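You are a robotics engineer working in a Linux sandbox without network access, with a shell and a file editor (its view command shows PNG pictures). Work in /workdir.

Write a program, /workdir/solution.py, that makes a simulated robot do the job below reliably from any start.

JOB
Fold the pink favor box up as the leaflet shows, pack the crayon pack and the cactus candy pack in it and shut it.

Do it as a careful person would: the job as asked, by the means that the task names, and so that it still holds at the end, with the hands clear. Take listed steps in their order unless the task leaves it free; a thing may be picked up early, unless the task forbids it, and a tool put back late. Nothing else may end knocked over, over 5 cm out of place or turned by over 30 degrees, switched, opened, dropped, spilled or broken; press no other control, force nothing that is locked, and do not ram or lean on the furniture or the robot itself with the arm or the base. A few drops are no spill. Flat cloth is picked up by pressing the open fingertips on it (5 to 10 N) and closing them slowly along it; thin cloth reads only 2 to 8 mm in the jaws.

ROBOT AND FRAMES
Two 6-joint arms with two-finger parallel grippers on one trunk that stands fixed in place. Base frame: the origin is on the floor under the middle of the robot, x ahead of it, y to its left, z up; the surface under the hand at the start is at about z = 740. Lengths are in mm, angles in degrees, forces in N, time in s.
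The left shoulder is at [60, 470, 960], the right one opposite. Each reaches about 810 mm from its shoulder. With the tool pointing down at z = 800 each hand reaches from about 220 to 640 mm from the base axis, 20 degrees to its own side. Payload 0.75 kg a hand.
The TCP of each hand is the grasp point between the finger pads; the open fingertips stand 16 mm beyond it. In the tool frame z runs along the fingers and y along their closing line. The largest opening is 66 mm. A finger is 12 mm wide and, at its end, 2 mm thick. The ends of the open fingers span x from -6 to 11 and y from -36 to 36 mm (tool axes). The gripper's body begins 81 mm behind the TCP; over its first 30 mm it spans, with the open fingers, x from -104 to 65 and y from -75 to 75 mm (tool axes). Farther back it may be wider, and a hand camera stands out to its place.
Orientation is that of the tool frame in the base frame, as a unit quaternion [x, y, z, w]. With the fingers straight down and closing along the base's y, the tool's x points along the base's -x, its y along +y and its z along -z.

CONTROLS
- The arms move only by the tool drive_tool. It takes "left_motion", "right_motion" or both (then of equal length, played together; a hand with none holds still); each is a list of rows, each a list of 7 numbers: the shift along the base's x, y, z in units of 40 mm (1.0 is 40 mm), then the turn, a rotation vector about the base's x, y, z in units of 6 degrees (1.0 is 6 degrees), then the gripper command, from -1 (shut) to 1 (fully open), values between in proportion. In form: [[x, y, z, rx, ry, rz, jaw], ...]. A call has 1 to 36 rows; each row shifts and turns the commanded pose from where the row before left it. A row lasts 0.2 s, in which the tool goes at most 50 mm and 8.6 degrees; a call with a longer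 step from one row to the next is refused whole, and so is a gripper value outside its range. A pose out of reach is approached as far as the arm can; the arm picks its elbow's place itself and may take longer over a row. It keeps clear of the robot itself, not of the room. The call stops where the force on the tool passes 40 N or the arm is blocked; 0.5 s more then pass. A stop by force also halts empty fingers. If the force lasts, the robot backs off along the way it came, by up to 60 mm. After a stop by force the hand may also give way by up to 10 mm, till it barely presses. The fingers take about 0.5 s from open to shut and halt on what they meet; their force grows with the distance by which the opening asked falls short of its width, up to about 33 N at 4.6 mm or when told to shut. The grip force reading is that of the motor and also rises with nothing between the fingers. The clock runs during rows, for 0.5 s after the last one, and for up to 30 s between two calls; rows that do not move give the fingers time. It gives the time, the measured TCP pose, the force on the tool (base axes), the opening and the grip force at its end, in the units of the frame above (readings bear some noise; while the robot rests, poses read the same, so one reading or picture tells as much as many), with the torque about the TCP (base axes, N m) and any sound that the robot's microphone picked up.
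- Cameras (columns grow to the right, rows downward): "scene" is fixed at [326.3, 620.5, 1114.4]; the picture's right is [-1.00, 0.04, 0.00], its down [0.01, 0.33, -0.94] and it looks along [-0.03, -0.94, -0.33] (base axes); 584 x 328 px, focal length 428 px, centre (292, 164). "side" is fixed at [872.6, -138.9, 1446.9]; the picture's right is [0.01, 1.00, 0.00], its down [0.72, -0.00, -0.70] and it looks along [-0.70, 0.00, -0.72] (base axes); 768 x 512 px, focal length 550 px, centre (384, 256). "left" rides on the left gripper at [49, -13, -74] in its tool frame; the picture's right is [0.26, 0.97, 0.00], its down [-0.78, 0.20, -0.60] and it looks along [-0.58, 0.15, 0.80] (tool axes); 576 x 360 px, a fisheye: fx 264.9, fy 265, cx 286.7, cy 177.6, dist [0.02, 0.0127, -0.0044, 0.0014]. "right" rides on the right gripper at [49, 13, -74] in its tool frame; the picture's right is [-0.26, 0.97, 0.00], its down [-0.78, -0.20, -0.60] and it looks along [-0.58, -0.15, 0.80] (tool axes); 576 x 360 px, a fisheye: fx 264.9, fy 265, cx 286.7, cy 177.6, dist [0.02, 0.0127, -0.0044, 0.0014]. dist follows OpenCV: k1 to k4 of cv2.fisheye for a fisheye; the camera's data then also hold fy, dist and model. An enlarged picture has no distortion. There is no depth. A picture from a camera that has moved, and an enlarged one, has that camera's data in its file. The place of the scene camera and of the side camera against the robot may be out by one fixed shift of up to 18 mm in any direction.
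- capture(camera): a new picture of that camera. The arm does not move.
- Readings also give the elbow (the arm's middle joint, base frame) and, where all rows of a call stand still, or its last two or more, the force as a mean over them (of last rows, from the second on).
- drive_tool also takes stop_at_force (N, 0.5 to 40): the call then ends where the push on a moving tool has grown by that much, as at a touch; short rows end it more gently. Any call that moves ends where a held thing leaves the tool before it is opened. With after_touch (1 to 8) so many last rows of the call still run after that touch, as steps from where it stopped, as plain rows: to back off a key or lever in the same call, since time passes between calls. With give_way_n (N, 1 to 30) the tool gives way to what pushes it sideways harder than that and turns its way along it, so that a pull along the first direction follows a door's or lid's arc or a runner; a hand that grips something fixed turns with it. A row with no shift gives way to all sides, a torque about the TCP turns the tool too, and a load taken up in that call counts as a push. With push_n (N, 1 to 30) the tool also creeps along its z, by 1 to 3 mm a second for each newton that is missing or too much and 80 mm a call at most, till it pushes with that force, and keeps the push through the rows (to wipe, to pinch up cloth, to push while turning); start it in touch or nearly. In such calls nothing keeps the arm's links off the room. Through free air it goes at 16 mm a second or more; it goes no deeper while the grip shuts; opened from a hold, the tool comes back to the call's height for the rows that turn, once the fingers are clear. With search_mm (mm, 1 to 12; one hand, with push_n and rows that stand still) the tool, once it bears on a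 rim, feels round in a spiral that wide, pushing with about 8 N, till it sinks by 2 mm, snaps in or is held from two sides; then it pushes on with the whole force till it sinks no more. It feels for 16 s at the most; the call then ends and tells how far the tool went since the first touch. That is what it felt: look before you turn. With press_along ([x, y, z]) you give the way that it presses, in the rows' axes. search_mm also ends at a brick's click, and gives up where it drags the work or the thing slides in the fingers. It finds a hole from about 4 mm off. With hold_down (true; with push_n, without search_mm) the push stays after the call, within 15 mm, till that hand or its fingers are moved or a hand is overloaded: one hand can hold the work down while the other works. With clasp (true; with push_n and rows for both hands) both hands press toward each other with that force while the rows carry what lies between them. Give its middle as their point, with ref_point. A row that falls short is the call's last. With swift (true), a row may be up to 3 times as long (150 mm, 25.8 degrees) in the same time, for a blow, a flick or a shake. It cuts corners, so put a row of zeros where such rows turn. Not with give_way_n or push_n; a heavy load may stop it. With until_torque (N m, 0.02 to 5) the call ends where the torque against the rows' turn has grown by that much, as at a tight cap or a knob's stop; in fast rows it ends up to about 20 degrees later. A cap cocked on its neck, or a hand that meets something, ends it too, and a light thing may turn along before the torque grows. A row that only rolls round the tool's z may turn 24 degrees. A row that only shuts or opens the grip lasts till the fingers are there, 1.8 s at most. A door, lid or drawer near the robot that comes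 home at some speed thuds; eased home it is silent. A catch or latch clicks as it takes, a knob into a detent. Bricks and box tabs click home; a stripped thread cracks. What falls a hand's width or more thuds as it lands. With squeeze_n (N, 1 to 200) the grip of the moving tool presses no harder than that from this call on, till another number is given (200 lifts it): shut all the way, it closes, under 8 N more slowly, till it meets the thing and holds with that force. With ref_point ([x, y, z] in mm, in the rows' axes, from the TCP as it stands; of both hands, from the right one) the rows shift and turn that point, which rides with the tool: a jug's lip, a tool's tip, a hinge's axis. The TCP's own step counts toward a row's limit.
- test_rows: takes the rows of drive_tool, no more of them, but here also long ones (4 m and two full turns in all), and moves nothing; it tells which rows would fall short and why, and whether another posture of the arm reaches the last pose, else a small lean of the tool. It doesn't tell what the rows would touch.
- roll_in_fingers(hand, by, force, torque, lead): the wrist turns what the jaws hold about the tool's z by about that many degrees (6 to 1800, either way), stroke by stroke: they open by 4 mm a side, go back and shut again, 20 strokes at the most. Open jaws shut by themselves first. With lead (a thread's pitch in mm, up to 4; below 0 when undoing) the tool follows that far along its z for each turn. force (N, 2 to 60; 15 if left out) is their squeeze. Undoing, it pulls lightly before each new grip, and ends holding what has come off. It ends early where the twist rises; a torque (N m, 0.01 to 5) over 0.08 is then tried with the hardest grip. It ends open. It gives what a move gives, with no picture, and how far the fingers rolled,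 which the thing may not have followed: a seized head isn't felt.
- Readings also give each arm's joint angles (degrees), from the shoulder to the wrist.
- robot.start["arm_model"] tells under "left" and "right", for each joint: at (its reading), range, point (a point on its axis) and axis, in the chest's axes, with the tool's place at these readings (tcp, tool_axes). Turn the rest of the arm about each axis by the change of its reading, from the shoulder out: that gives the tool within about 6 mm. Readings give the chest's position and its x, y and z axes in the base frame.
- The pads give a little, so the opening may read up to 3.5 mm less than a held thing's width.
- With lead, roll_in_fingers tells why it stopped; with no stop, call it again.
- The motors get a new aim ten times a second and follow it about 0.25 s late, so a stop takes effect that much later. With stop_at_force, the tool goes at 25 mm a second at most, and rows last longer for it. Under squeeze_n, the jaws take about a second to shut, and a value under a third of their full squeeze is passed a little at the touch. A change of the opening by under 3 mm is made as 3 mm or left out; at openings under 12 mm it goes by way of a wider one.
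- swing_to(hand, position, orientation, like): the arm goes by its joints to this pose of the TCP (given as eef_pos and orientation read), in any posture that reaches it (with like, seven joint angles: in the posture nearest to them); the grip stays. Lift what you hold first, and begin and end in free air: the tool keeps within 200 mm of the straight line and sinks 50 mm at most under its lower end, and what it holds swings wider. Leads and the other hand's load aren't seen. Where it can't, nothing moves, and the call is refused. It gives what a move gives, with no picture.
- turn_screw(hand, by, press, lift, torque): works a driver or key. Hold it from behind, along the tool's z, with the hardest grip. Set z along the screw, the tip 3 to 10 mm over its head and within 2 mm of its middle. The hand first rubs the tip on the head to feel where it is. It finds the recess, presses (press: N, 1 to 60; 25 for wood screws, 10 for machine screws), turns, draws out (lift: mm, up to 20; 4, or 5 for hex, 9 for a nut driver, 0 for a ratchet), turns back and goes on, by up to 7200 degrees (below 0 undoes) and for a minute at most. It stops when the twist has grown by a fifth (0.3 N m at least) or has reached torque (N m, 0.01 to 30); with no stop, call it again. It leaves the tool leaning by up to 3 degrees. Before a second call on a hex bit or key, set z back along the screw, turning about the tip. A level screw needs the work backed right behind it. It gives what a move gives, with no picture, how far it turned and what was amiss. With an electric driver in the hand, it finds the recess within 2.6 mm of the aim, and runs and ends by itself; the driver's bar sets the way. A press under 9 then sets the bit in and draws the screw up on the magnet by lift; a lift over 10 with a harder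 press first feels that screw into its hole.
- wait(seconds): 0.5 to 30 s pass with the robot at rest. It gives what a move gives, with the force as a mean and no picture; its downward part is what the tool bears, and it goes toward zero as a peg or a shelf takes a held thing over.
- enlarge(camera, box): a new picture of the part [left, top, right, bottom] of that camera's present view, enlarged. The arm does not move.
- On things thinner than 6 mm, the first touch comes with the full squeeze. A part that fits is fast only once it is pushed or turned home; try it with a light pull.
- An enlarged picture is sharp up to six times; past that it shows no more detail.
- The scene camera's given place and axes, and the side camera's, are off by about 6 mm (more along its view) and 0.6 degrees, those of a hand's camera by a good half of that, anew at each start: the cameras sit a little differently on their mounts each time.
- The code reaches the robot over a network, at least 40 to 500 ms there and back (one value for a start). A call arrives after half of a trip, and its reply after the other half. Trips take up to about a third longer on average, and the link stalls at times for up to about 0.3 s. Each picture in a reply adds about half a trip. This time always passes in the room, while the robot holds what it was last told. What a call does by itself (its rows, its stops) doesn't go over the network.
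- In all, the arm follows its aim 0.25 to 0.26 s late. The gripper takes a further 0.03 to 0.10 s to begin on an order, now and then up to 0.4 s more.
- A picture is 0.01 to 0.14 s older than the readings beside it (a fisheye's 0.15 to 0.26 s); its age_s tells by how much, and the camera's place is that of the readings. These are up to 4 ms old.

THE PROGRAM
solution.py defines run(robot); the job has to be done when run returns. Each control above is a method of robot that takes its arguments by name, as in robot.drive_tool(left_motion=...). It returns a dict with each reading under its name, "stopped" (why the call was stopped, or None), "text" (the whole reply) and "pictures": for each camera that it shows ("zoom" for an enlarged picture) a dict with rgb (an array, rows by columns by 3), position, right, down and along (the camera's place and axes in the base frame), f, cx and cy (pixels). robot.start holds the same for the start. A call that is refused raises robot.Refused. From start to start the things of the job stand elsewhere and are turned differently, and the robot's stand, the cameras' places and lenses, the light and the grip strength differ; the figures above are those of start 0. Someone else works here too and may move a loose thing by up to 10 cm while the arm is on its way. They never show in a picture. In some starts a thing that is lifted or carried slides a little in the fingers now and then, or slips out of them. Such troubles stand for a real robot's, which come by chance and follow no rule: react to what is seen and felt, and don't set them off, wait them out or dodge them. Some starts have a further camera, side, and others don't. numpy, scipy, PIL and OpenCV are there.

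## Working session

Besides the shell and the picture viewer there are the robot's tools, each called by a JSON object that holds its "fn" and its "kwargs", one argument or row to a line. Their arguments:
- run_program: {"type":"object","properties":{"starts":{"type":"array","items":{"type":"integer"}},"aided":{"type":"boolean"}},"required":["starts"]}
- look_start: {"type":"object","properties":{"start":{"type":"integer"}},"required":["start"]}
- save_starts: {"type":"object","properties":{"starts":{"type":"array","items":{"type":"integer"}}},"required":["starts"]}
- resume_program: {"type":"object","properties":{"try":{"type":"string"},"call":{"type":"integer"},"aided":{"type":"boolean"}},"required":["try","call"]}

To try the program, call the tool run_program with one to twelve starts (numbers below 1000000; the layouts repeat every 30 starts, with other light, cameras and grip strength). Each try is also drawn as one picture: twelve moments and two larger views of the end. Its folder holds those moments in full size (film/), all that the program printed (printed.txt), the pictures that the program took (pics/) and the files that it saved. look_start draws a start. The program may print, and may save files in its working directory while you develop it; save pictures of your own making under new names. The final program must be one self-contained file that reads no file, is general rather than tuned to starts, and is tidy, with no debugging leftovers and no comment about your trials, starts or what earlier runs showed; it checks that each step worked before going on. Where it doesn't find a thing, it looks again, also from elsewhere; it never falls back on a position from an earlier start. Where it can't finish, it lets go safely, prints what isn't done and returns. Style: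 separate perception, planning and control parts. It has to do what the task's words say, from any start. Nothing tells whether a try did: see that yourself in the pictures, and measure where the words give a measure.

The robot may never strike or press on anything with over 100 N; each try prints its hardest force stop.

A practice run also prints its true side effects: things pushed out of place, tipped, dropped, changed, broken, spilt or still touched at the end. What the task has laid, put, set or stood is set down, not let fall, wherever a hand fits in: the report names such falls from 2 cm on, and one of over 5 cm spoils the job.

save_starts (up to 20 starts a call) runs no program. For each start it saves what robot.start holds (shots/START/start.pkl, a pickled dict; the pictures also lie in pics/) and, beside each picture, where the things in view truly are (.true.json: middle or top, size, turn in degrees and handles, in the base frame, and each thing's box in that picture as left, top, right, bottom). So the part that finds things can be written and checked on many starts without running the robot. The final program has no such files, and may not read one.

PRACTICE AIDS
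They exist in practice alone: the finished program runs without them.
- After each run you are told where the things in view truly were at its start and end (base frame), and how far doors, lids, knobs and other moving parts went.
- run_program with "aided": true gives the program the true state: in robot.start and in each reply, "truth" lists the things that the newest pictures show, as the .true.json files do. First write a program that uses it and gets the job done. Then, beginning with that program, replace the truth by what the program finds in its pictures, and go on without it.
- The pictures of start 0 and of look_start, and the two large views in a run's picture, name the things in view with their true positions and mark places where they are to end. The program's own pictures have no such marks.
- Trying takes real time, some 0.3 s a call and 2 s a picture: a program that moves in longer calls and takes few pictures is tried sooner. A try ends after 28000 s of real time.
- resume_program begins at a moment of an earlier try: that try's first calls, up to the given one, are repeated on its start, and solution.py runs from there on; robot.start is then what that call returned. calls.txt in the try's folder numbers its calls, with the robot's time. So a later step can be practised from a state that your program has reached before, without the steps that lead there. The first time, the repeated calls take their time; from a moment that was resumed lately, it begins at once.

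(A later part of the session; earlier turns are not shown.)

View /workdir/tmp/end083.png

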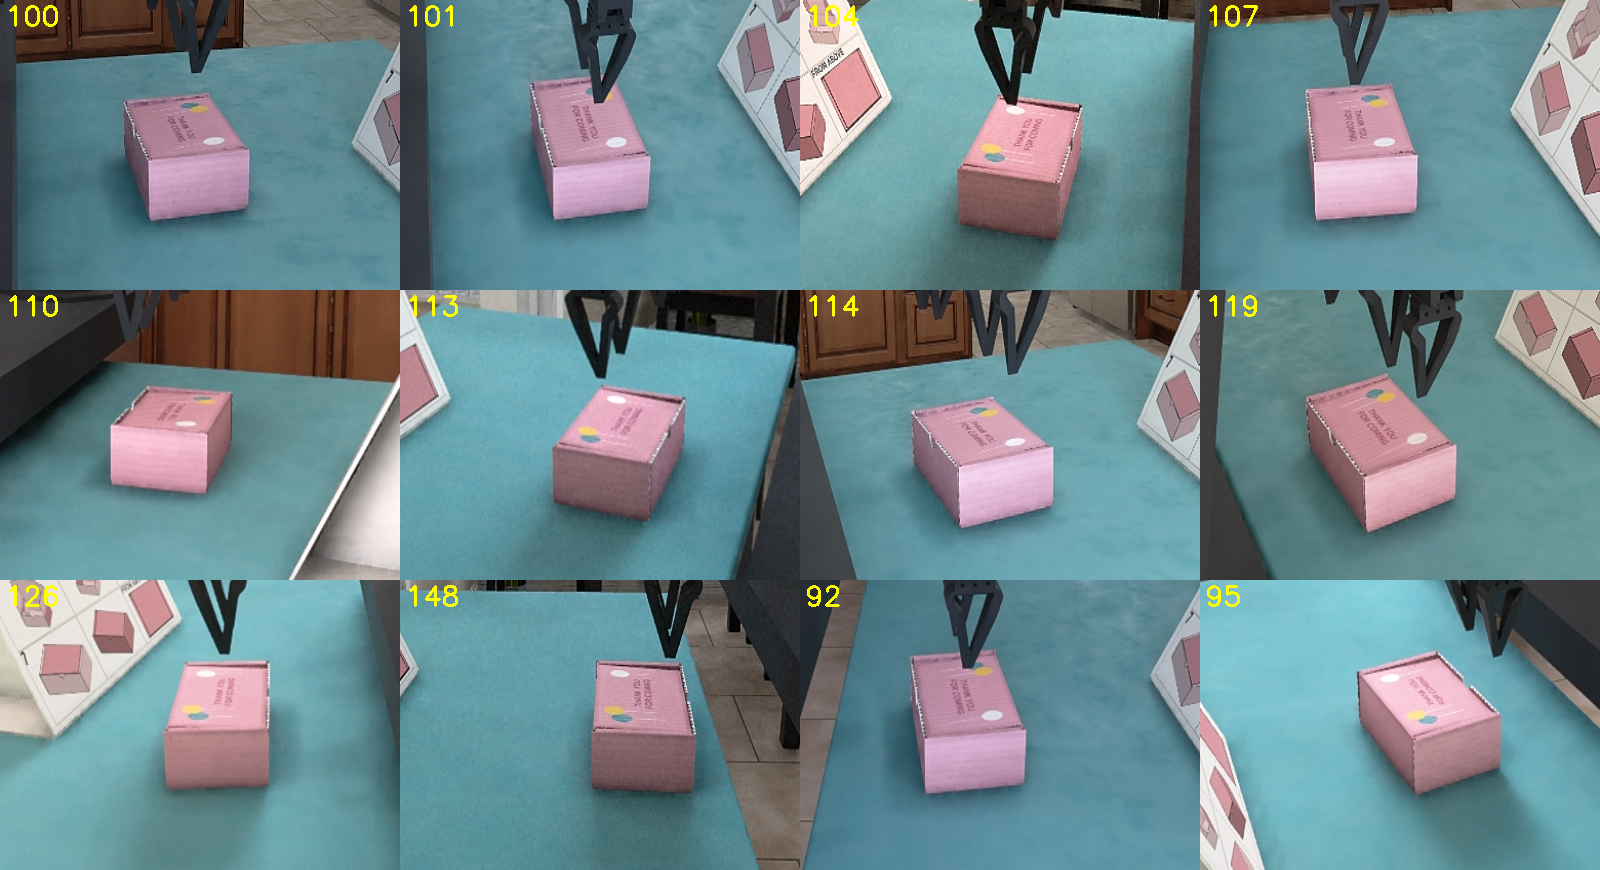

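View /workdir/runs/083_start101/film.png

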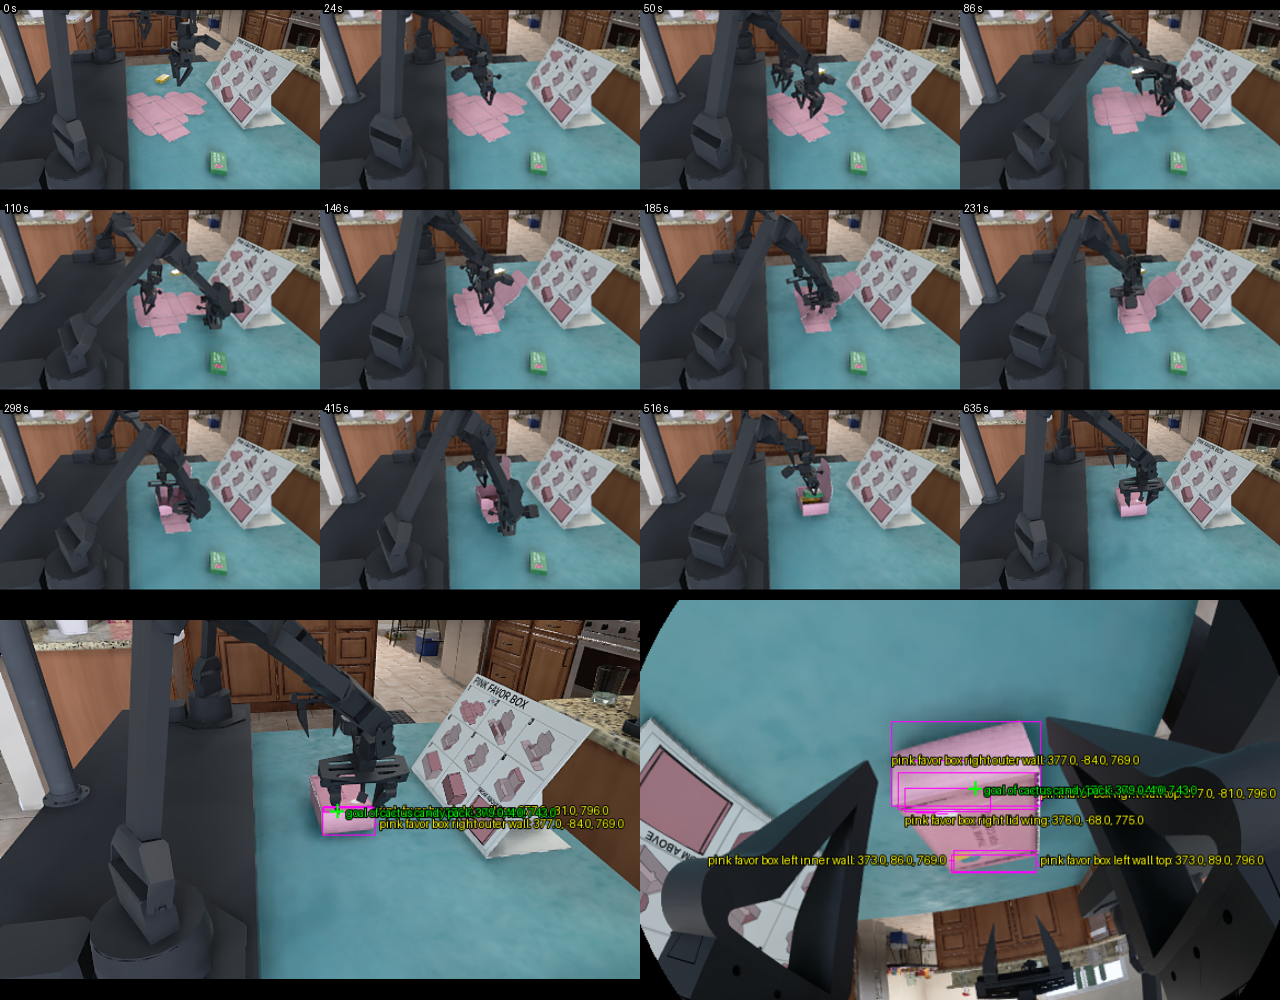

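```bash
cd /workdir && sed -n 1,560p solution.py
```

```text
"""Fold the pink favor box, pack the crayons and the candy in it and shut it.

Parts: geometry (arms and box), perception (pictures to poses), control (poses to
rows) and planning (the steps of the job). Units: mm, degrees, N, s.
"""
import re
from contextlib import suppress
from itertools import product

import cv2
import numpy as np
from scipy.ndimage import map_coordinates
from scipy.spatial import cKDTree
from scipy.spatial.transform import Rotation

# =============================================================================
# Geometry
# =============================================================================

SIDE = {"left": 1, "right": -1}
TABLE = 740.0
UP = np.array([0.0, 0.0, 1.0])

UPPER_ARM = np.array([60.0, 0.0, 300.0])
FOREARM = 300.0
TIP = 16.0  # from the TCP to the fingertips
HAND = 199.7 + TIP  # from the wrist to the fingertips
JOINT_LOW = np.array([-175, -104, 18, -175, -105, -175])
JOINT_HIGH = np.array([175, 70, 178, 175, 126, 175])
OPEN = 66.0


def cos(angle):
    return np.cos(np.radians(angle))


def sin(angle):
    return np.sin(np.radians(angle))


def unit(vectors):
    return vectors / (np.linalg.norm(vectors, axis=-1, keepdims=True) + 1e-12)


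def rot_y(angle):
    c, s = cos(angle), sin(angle)
    return np.array([[c, 0, s], [0, 1, 0], [-s, 0, c]])


def rot_z(angle):
    c, s = cos(angle), sin(angle)
    return np.array([[c, -s, 0], [s, c, 0], [0, 0, 1]])


def rotation(vector):
    return Rotation.from_rotvec(vector, degrees=True).as_matrix()


def rotation_vector(matrix):
    return Rotation.from_matrix(matrix).as_rotvec(degrees=True)


def attitude(hand, out=0, back=0, turn=0, pitch=0):
    """Axes of a hand that points down, with its body leaning out to its side and away from the robot.

    At turn 0 the jaws close across and the camera is on the robot's side, at turn 90 it is outside.
    """
    s = SIDE[hand]
    return rot_y(pitch) @ rotation([-s * out, back, 0]) @ rot_z(-s * turn) @ np.diag([-1.0, 1.0, -1.0])


def shoulder(hand):
    return np.array([60.0, 470.0 * SIDE[hand], 960.0])


def arm_chain(hand, joints):
    """Fingertip position, tool axes, joint axes and joint places at these joint angles."""
    s = -SIDE[hand]
    base = rot_z(s * joints[0])
    upper = base @ rot_y(joints[1])
    fore = upper @ rot_y(joints[2])
    roll = fore @ rot_z(s * joints[3])
    pitch = roll @ rot_y(joints[4])
    tool = pitch @ rot_z(s * joints[5])
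    root = shoulder(hand)
    elbow = root + upper @ UPPER_ARM
    wrist = elbow + fore[:, 2] * FOREARM
    axes = np.array([s * UP, base[:, 1], base[:, 1], s * fore[:, 2], roll[:, 1], s * tool[:, 2]])
    return wrist + tool[:, 2] * HAND, tool, axes, np.array([root, root, elbow, wrist, wrist, wrist])


def arm_joints(hand, tip, tool, like=None):
    """Joint angles for a fingertip pose: nearest to `like`, or else with the wrist bent down."""
    s = -SIDE[hand]
    wrist = tip - tool[:, 2] * HAND - shoulder(hand)
    reach, upper = np.linalg.norm(wrist), np.linalg.norm(UPPER_ARM)
    kink = np.degrees(np.arctan2(UPPER_ARM[0], UPPER_ARM[2]))
    at_shoulder, at_elbow = np.degrees(np.arccos(np.clip([
        (upper ** 2 + reach ** 2 - FOREARM ** 2) / (2 * upper * reach),
        (reach ** 2 - upper ** 2 - FOREARM ** 2) / (2 * upper * FOREARM)], -1, 1)))
    heading = np.degrees(np.arctan2(wrist[1], wrist[0]))
    lift = np.degrees(np.arctan2(np.hypot(*wrist[:2]), wrist[2])) - at_shoulder - kink
    bend = at_elbow + kink
    m = (rot_z(heading) @ rot_y(lift + bend)).T @ tool
    options = [np.r_[s * heading, lift, bend, np.degrees([
        s * np.arctan2(f * m[1, 2], f * m[0, 2]),
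        f * np.arccos(np.clip(m[2, 2], -1, 1)),
        s * np.arctan2(f * m[2, 1], -f * m[2, 0])])] for f in (1, -1)]
    return options[0] if like is None else min(options, key=lambda q: np.abs(q - like).sum())


def gravity_torque(hand, joints):
    """Rough torque (N m) that the arm's weight puts on each joint."""
    _, tool, axes, places = arm_chain(hand, joints)
    torque = np.zeros(6)
    for mass, centre, n in ((0.8, (places[1] + 2 * places[2]) / 3, 2),
                            (0.7, (places[2] + places[3]) / 2, 3),
                            (0.8, places[3] + 85 * tool[:, 2], 5)):
        lever = (centre - places[:n]) / 1000
        torque[:n] += 9.81 * mass * (axes[:n, 1] * lever[:, 0] - axes[:n, 0] * lever[:, 1])
    return torque


# Outermost points of a gripper, in tool axes from the fingertips, and the upper front edge of the robot's base.
HULL = np.array([(x, s * y, z) for s in (1, -1) for x, y, z in (
    (8, 35, 0), (-24, 58, -58), (24, 58, -58), (-35, 75, -100), (29, 75, -100),
    (64, 24, -95), (-104, 26, -106), (-117, 26, -130), (-37, 38, -245))])
BASE_X, BASE_Z = 150.0, 833.0


def room(hand, tip, tool, stand):
    """Least margin (about mm) of a pose to the arm's limits, the robot's base and the leaflet's stand."""
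    joints, hull = arm_joints(hand, tip, tool), tip + HULL @ tool.T
    margins = [594 - np.linalg.norm(tip - HAND * tool[:, 2] - shoulder(hand)),
               3 * np.minimum(joints - JOINT_LOW, JOINT_HIGH - joints).min() - 24,
               3 * joints[4] - 45,
               np.linalg.norm(np.maximum(hull[:, ::2] - (BASE_X, BASE_Z), 0), axis=1).min() - 40]
    for x, y, z in hull:
        margins.append(stand[np.abs(stand[:, 1] - y) < 25, 0].min(initial=np.inf) + 0.3 * (z - TABLE) - x - 12)
    return min(margins)


# The box frame has its origin under the floor's middle, u toward the lid and v to the left.
HALF_CARD = 1.4
FLOOR_U, FLOOR_V, WALL = 56.5, 88.3, 55.0


def cut_blank():
    """Panel name -> parent, hinge place and heading in the parent, outline (along, across)."""
    def mirrored(half):
        return half + [(a, -b) for a, b in half[::-1]]

    ear = [(0, 2.5), (48.2, 2.5), (52, 6.5), (52, 36.1), (27, 50.3), (0, 51.9)]
    wing = [(0, 1.4), (8.1, 3), (15.2, 6.6), (23.6, 13.7), (30.8, 21.9), (38.2, 33.2),
            (46, 46.7), (46, 85.1), (0, 102)]
    inner = [(0, 53.3), (52.4, 50.7), (52.4, 41), (55.4, 38.5), (55.4, 20.8), (52.4, 17.8)]
    front = [(0, 85), (54.2, 85), (54.2, 10.5), (49, 9.1), (45.2, 5.3), (43.8, 0.1)]
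    tuck = [(0, 72.2), (26, 72.2), (33.2, 71), (40.8, 65.8), (45.4, 58.7), (46.9, 51)]
    panels = {
        "floor": (None, (0, 0), 0, mirrored([(-FLOOR_U, FLOOR_V), (FLOOR_U, FLOOR_V)])),
        "front": ("floor", (-FLOOR_U, 0), 180, mirrored(front)),
        "back": ("floor", (FLOOR_U, 0), 0, mirrored([(0, 85), (55.1, 85)])),
        "lid": ("back", (55.1, 0), 0, mirrored([(0, 77.3), (109.4, 77.3)])),
        "tuck": ("lid", (109.4, 0), 0, mirrored(tuck))}
    for side, s in SIDE.items():
        panels.update({
            f"{side} front ear": ("front", (0, -85 * s), -90 * s, [(a, s * b) for a, b in ear]),
            f"{side} back ear": ("back", (0, 85 * s), 90 * s, [(a, -s * b) for a, b in ear]),
            f"{side} outer": ("floor", (0, FLOOR_V * s), 90 * s, mirrored([(0, 57.6), (WALL, 57.6)])),
            f"{side} top": (f"{side} outer", (WALL, 0), 0, mirrored([(0, 53.6), (6.8, 53.3)])),
            f"{side} inner": (f"{side} top", (6.8, 0), 0, mirrored(inner)),
            f"{side} wing": ("lid", (0, 76.6 * s), 90 * s, [(a, -s * b) for a, b in wing])})
    return panels


PANELS = cut_blank()
HINGES = list(PANELS)[1:]


def panel_frames(angles, origin=np.zeros(3), axes=np.eye(3)):
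    """Origin and axes (along, across, inward normal) of each panel at these fold angles."""
    frames = {"floor": (origin + HALF_CARD * axes[:, 2], axes)}
    for name in HINGES:
        parent, place, heading, _ = PANELS[name]
        point, turn = frames[parent]
        frames[name] = (point + turn[:, :2] @ place, turn @ rot_z(heading) @ rot_y(-angles.get(name, 0)))
    return frames


def outer_face(name, along, across, angles, gap=0.0):
    """Point (box frame) that lies `gap` off the outer face of a panel."""
    point, axes = panel_frames(angles)[name]
    return point + axes @ [along, across, -HALF_CARD - gap]


# Pack name -> the hand on its side, length, width, height.
PACKS = {"crayon pack": ("left", 92.0, 46.0, 18.0), "candy pack": ("right", 80.0, 50.0, 20.0)}


# =============================================================================
# Perception
# =============================================================================

GOOD_FIT = 0.6  # share of the seen outline that the model has to explain


def grow(mask, size):
    return cv2.dilate(mask.astype(np.uint8), np.ones((size, size), np.uint8)) > 0


def shrink(mask, size):
    return cv2.erode(mask.astype(np.uint8), np.ones((size, size), np.uint8)) > 0


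class Picture:
    """One picture, its colour classes and the box's outline against the table."""

    def __init__(self, camera, data, posture=None):
        self.camera, self.data, self.posture = camera, data, posture
        self.position = np.array(data["position"], float)
        u, _, v = np.linalg.svd(np.array([data["right"], data["down"], data["along"]]).T)
        self.axes = u @ v
        self.focal = np.array([data["f"], data.get("fy", data["f"])], float)
        self.centre = np.array([data["cx"], data["cy"]]) - 0.5
        self.rgb = cv2.GaussianBlur(np.asarray(data["rgb"], np.float32), (0, 0), 0.8) + 4
        red, green, blue = self.rgb.transpose(2, 0, 1)
        warm, cool = np.log(red / green), np.log(blue / green)
        self.table = shrink((warm < -0.22) & (cool > -0.2) & (green - red > 16), 2)
        pink = (warm > 0.1) & (cool > -0.08) & (red - green > 18) & (red > 75)
        lilac = (warm > 0) & (cool > 0) & (red + blue - 2 * green > 20) & (red > 160)
        bleached = (warm > 0.04) & (cool > 0) & (red > 250)
        self.card = shrink(pink | lilac | bleached, 2)
        self.paper = shrink((np.abs(warm) < 0.1) & (np.abs(cool) < 0.15) & (green > 110), 3)
        self.packs = {"crayon pack": (warm > -0.05) & (warm < 0.4) & (cool < -0.4) & (green - blue > 45),
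                      "candy pack": (warm < -0.3) & (cool < -0.22) & (green - blue > 16)}
        self.no_pack = (self.table & (cool > 0.3 * warm)) | self.card | (self.rgb.max(axis=2) < 60)
        self.edge_rays, self.edge_normals = self._outline(red - green)
        self.spacing = max(red.shape) // 70
        grid = np.zeros(red.shape, bool)
        grid[::self.spacing, ::self.spacing] = True
        rows, columns = np.nonzero(grid & (self.table | self.card))
        self.grid_rays, self.grid_card = self.rays(np.c_[columns, rows]), self.card[rows, columns]

    def _lens(self, angle):
        return 1 + sum(k * angle ** (2 * i + 2) for i, k in enumerate(self.data["dist"]))

    def rays(self, pixels):
        """Unit rays in the camera's axes."""
        plane = (pixels - self.centre) / self.focal
        if self.data.get("model") != "fisheye":
            return unit(np.c_[plane, np.ones(len(plane))])
        angle = radius = np.linalg.norm(plane, axis=1)
        for _ in range(5):
            angle = radius / self._lens(angle)
        return np.c_[unit(plane) * np.sin(angle)[:, None], np.cos(angle)]

    def pixels(self, rays):
        if self.data.get("model") != "fisheye":
            return self.centre + self.focal * rays[:, :2] / rays[:, 2:]
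        angle = np.arccos(unit(rays)[:, 2:])
        return self.centre + self.focal * unit(rays[:, :2]) * angle * self._lens(angle)

    def _outline(self, redness):
        """Rays of the border between card and table, with normals that point to the table."""
        slope = np.dstack([cv2.Sobel(redness, -1, 1, 0), cv2.Sobel(redness, -1, 0, 1)]) / 8
        steep = np.linalg.norm(slope, axis=2)
        rows, columns = np.nonzero(grow(self.card, 9) & grow(self.table, 9) & (steep > 4))
        points, out = np.c_[columns, rows], -unit(slope[rows, columns])

        def beside(image, step):
            return map_coordinates(image.astype(np.float32), (points + step * out).T[::-1], order=1)

        before, here, after = beside(steep, -1), steep[rows, columns], beside(steep, 1)
        keep = (here >= before) & (here > after) & (beside(self.table, 3.5) > 0.5) & (beside(self.card, -4) > 0.5)
        points = (points + out * ((before - after) / (2 * (before + after - 2 * here) - 1e-9))[:, None])[keep]
        rays = self.rays(points)
        return rays, unit(self.rays(points + out[keep]) - rays)

    def pack_outlines(self, name):
        """Outlines of a pack's colour: as it is, and spread to the nearest edges to take in what glare has bleached."""
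        seeds = np.where(shrink(self.packs[name], 3), 2, shrink(self.no_pack, 3)).astype(np.int32)
        for mask in (shrink(grow(self.packs[name], 5), 5), cv2.watershed(np.uint8(self.rgb - 4), seeds) == 2):
            mask = grow(shrink(mask, 3), 3).astype(np.uint8)
            yield from cv2.findContours(mask, cv2.RETR_EXTERNAL, cv2.CHAIN_APPROX_NONE)[0]

    def fingertip_shift(self, corners):
        """Pixels by which a dark fingertip lies off its expected corners (four at the tip, four behind)."""
        pixels = self.pixels(corners)
        hull = cv2.convexHull(pixels.astype(np.float32), returnPoints=False)[:, 0]
        shifts = np.mgrid[-28:28.1:0.5, -28:28.1:0.5].reshape(2, -1).T
        bright, score = self.rgb.max(axis=2), []
        for i, j in zip(hull, np.roll(hull, -1)):
            if min(i, j) < 4:
                edge = pixels[j] - pixels[i]
                out = unit(np.array([edge[1], -edge[0]]))
                out *= np.sign(out @ (pixels[i] - pixels.mean(axis=0)))
                for point in np.linspace(pixels[i], pixels[j], int(np.linalg.norm(edge) / 4) + 2)[1:-1]:
                    inside, outside = (map_coordinates(bright, (point + shifts + step * out).T[::-1], order=1)
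                                       for step in (-1.5, 1.5))
                    score.append(np.sqrt(np.maximum(outside - inside, 0)))
        score = np.mean(score, axis=0)
        return shifts[score.argmax()] if score.max() > 5 else None


class Blank:
    """The panels as stencils for ray tests and as points along their edges."""

    MARGIN, CELLS = 120, 480

    def __init__(self):
        self.stencils, self.points, self.outward, self.hinges = {}, {}, {}, {}
        for name, (parent, _, _, outline) in PANELS.items():
            corners = np.array(outline, float)
            self.stencils[name] = cv2.fillPoly(np.zeros((self.CELLS, self.CELLS), np.uint8),
                                               [np.int32((corners + self.MARGIN) * 2)], 1) > 0
            winding = np.sign(cv2.contourArea(corners.astype(np.float32), True))
            points, outward = [], []
            for a, b in zip(corners, np.roll(corners, -1, axis=0)):
                n = int(np.linalg.norm(b - a) / 3) + 1
                points += [a + (b - a) * (i + 0.5) / n for i in range(n)]
                outward += [winding * unit(np.array([b[1] - a[1], a[0] - b[0]]))] * n
            self.points[name], self.outward[name] = np.array(points), np.array(outward)
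            self.hinges[name] = self.hinges.get(parent, False) | (np.array(HINGES) == name)

    def hits(self, frames, eye, rays):
        """Which rays meet a panel."""
        hit = np.zeros(len(rays), bool)
        for name, (origin, axes) in frames.items():
            start, along = (eye - origin) @ axes, rays @ axes
            depth = -start[2] / (along[:, 2] + 1e-9)
            place = start[:2] + along[:, :2] * depth[:, None]
            cell = np.clip((place + self.MARGIN) * 2, 0, self.CELLS - 1).astype(int)
            hit |= (depth > 0) & self.stencils[name][cell[:, 1], cell[:, 0]]
        return hit

    def silhouette(self, frames, eye):
        """Points of the outline as seen from `eye`, their outward normals and the hinges that move them."""
        points, normals, hinges = [], [], []
        for name, (origin, axes) in frames.items():
            point, out = origin + self.points[name] @ axes[:, :2].T, self.outward[name] @ axes[:, :2].T
            normal = unit(np.cross(point - eye, np.cross(axes[:, 2], out)))
            for way in (normal, -normal):
                keep = (way * out).sum(axis=1) > -0.05
                points.append((point + HALF_CARD * np.sign(way @ axes[:, 2:]) * axes[:, 2])[keep])
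                normals.append(way[keep])
                hinges.append(np.tile(self.hinges[name], (keep.sum(), 1)))
        points, normals, hinges = map(np.concatenate, (points, normals, hinges))
        free = ~(self.hits(frames, eye, points + normals - eye) | self.hits(frames, eye, points + 4 * normals - eye))
        return points[free], normals[free], hinges[free]


class Tracker:
    """A Kalman filter over the box's pose and folds and the errors of the arms and cameras."""

    POSE, FOLDS, SCENE = slice(0, 6), slice(6, 22), slice(82, 88)
    JOINTS = {"left": slice(22, 46), "right": slice(52, 76)}  # offset, sag, slack and drift of each joint
    MOUNT = {"left": slice(46, 52), "right": slice(76, 82)}
    DRIFT = np.array([0.1, 0.1, 0.1, 0.2, 0.2, 0.2])
    RESTING = np.array([0.3, 0.15, 0.15])  # spread of the floor's height and tilts on the table

    def __init__(self):
        self.blank = Blank()
        arm = [1, 1.5, 2, 3, 3, 3] + [0, 0.15, 0.4, 1, 1, 0] + [0.25] * 6 + [*self.DRIFT] + [3] * 3 + [0.4] * 3
        self.state = np.r_[330.0, np.zeros(87)]  # the first views are centred within easy reach
        self.covariance = np.diag(np.r_[20, 20, self.RESTING, 5, [0.1] * 16, arm, arm, [7] * 3, [0.6] * 3] ** 2)
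        self.seen_at = {}

    # ---- what is known

    def box(self, state=None):
        """Origin and axes of the box, with its small height and tilt."""
        x, y, z, roll, pitch, yaw = (self.state if state is None else state)[self.POSE]
        return np.array([x, y, TABLE + z]), rotation([roll, pitch, 0]) @ rot_z(yaw)

    def place(self):
        """x, y and yaw of the box."""
        return self.state[[0, 1, 5]]

    def frames(self, state):
        return panel_frames(dict(zip(HINGES, state[self.FOLDS])), *self.box(state))

    def fold(self, name):
        return self.state[self.FOLDS][HINGES.index(name)]

    def folds(self):
        return dict(zip(HINGES, self.state[self.FOLDS]))

    @staticmethod
    def _joint_terms(hand, joints, heading):
        return np.hstack([np.eye(6), np.diag(gravity_torque(hand, joints)), np.diag(heading), np.eye(6)])

    def joint_error(self, hand, joints, heading):
        """True minus read joint angles; `heading` is the way each joint last moved."""
        return self._joint_terms(hand, joints, heading) @ self.state[self.JOINTS[hand]]

    def camera(self, picture, state=None):
        """True place and axes of a picture's camera, and its twist per unit of each state."""
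        state = self.state if state is None else state
        twists, degree = np.zeros((len(state), 6)), np.radians(1)
        if picture.posture is None:
            error = state[self.SCENE]
            eye, axes = picture.position + error[:3], rotation(error[3:]) @ picture.axes
            own, frame = self.SCENE, np.eye(3)
        else:
            hand, (joints, heading) = picture.camera, picture.posture
            terms, own = self._joint_terms(hand, joints, heading), self.MOUNT[hand]
            read_tip, read_tool = arm_chain(hand, joints)[:2]
            tip, frame, joint_axes, places = arm_chain(hand, joints + terms @ state[self.JOINTS[hand]])
            eye = tip + frame @ ((picture.position - read_tip) @ read_tool + state[own][:3])
            axes = frame @ rotation(state[own][3:]) @ read_tool.T @ picture.axes
            twists[self.JOINTS[hand]] = degree * terms.T @ np.c_[joint_axes, np.cross(places, joint_axes)]
        twists[own] = np.block([[np.zeros((3, 3)), frame.T], [degree * frame.T, degree * np.cross(eye, frame.T)]])
        return eye, axes, twists

    def on_plane(self, picture, pixels, height):
        """Where the rays of these pixels meet the level `height` above the table."""
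        eye, axes, _ = self.camera(picture)
        rays = picture.rays(pixels) @ axes.T
        return (eye + rays * ((TABLE + height - eye[2]) / np.minimum(rays[:, 2:], -0.02)))[:, :2]

    # ---- what is expected

    def _reset(self, index, value, spread):
        self.covariance[index], self.covariance[:, index] = 0, 0
        self.state[index], self.covariance[index, index] = value, np.square(spread)

    def expect(self, folds, spread=12.0):
        """Forget what was known of these folds and assume the given angles."""
        for name, angle in folds.items():
            self._reset(self.FOLDS.start + HINGES.index(name), angle, spread)

    def expect_place(self, x, y, yaw):
        self._reset([0, 1, 5], [x, y, yaw], [12, 12, 5])

    def _age(self, pictures, slide):
        """Widen what may have changed since the last look."""
        self.covariance[[0, 1, 5], [0, 1, 5]] += np.square([slide, slide, slide / 3])
        if slide:
            self._reset([2, 3, 4], 0, self.RESTING * min(slide, 4))
            self.covariance[self.FOLDS, self.FOLDS] += np.diag(np.where(self.state[self.FOLDS] > 4, 1.0, 0.01))
        for picture in pictures:
            if picture.posture is not None:
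                hand, joints = picture.camera, picture.posture[0]
                kept = np.exp(-np.abs(joints - self.seen_at.get(hand, joints)).max() / 30 - 0.1)
                drift = np.arange(self.JOINTS[hand].stop - 6, self.JOINTS[hand].stop)
                self.state[drift] *= kept
                self.covariance[drift] *= kept
                self.covariance[:, drift] *= kept
                self.covariance[drift, drift] += (1 - kept ** 2) * self.DRIFT ** 2
                self.seen_at[hand] = joints

    # ---- what is seen

    def sight_fingers(self, picture):
        """Correct a hand camera's mount by where its open fingertips appear."""
        hand = picture.camera
        tip, tool = arm_chain(hand, picture.posture[0])[:2]
        found = 0
        for s in (1, -1):
            corners = np.array([(x, s * (OPEN / 2 + y), z) for z, xs, ys in
                                ((0, (-2, 8), (0, 2)), (-16, (-8.1, 12.4), (2.2, 8.4))) for x in xs for y in ys])
            corners = (tip + corners @ tool.T - picture.position) @ picture.axes
            shift = picture.fingertip_shift(corners)
            if shift is not None:
                point, axes = corners[:4].mean(axis=0, keepdims=True), tool.T @ picture.axes
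                moves = np.r_[axes, np.radians(np.cross(axes, point))]
                design = np.zeros((2, len(self.state)))
                design[:, self.MOUNT[hand]] = (picture.pixels(point - moves) - picture.pixels(point)).T
                cross = self.covariance @ design.T
                gain = cross @ np.linalg.inv(design @ cross + 0.8 ** 2 * np.eye(2))
                self.state += gain @ (shift - design @ self.state)
                self.covariance -= gain @ cross.T
                found += 1
        return found == 2

    def find_blank(self, pictures):
        """Search the whole table for the flat blank: the best place at each turn is tried till its outline fits."""
        views, state, covariance = self._views(pictures), self.state, self.covariance

        def mismatch(place):
            trial = state.copy()
            trial[[0, 1, 5]] = place
            return self._mismatch(views, trial)

        def best(xs, ys, yaw):
            return min(product(xs, ys, [yaw]), key=mismatch)

        coarse = [best(range(220, 461, 60), range(-240, 241, 60), yaw) for yaw in range(-60, 61, 15)]
        fine = [best((x - 20, x, x + 20), (y - 20, y, y + 20), yaw) for x, y, yaw in coarse]
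        fits = [(GOOD_FIT, state, covariance)]
        for place in sorted(fine, key=mismatch):
            self.state, self.covariance = state.copy(), covariance.copy()
            self._reset([0, 1, 5], place, [30, 30, 6])
            fits.append((self.update(pictures, 0)[1], self.state, self.covariance))
            if fits[-1][0] > 0.9:
                break
        share, self.state, self.covariance = max(fits, key=lambda fit: fit[0])
        return share > GOOD_FIT

    def _views(self, pictures):
        views = []
        for picture in pictures:
            eye, axes, _ = self.camera(picture)
            distance = np.clip(np.linalg.norm(eye - self.box()[0]), 150, 900)
            views.append((eye, picture.grid_rays @ axes.T, picture.grid_card,
                          (picture.spacing * distance / picture.focal[0]) ** 2))
        return views

    def _mismatch(self, views, state):
        """Area in which card is seen where the model has none, or table where it has."""
        frames = self.frames(state)
        return sum(area * np.count_nonzero(self.blank.hits(frames, eye, rays) != card)
                   for eye, rays, card, area in views)

    def _search(self, pictures):
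        """Coarse search by area over the box's place and its uncertain folds."""
        views, spread = self._views(pictures), np.sqrt(np.diag(self.covariance))
        steps = {0: 8, 1: 8, 5: 3}
        steps.update({i: 10 for i in range(self.FOLDS.start, self.FOLDS.stop) if spread[i] > 7})

        def cost(state):
            surprise = np.log1p(((state - self.state) / (spread + 3))[:self.FOLDS.stop] ** 2).sum()
            return self._mismatch(views, state) + 150 * surprise

        state, lowest = self.state.copy(), cost(self.state)
        for _ in range(6):
            before = lowest
            for index, step in steps.items():
                values = state[index] + step * np.array([-8, -4, -2, -1, 1, 2, 4, 8])
                if index >= self.FOLDS.start:
                    values = np.arange(-90 if "front ear" in HINGES[index - self.FOLDS.start] else 0, 171, step)
                for value in values:
                    trial = state.copy()
                    trial[index] = value
                    price = cost(trial)
                    if price < lowest:
                        state, lowest = trial, price
            if lowest > before - 300:
                break
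        return state

    def _match(self, picture, state):
        """Distances (mm) of the seen outline from the model's, their derivatives, and each one's length."""
        eye, axes, twists = self.camera(picture, state)
        frames = self.frames(state)
        points, normals, hinges = self.blank.silhouette(frames, eye)
        rays = picture.edge_rays @ axes.T
        ranges = np.linalg.norm(points - eye, axis=1)
        weight = 25 / np.median(ranges)
        near = cKDTree(np.c_[unit(points - eye), weight * normals]).query(
            np.c_[rays, weight * picture.edge_normals @ axes.T])[1]
        points, normals, hinges, ranges = points[near], normals[near], hinges[near], ranges[near]
        origin, degree = self.box(state)[0], np.radians(1)
        twists = -twists
        twists[:3, 3:] = np.eye(3)
        twists[3:6] = degree * np.c_[np.eye(3), np.cross(origin, np.eye(3))]
        twists[self.FOLDS] = [-degree * np.r_[frames[n][1][:, 1], np.cross(frames[n][0], frames[n][1][:, 1])]
                              for n in HINGES]
        design = np.c_[np.cross(points, normals), normals] @ twists.T
        design[:, self.FOLDS] *= hinges
```

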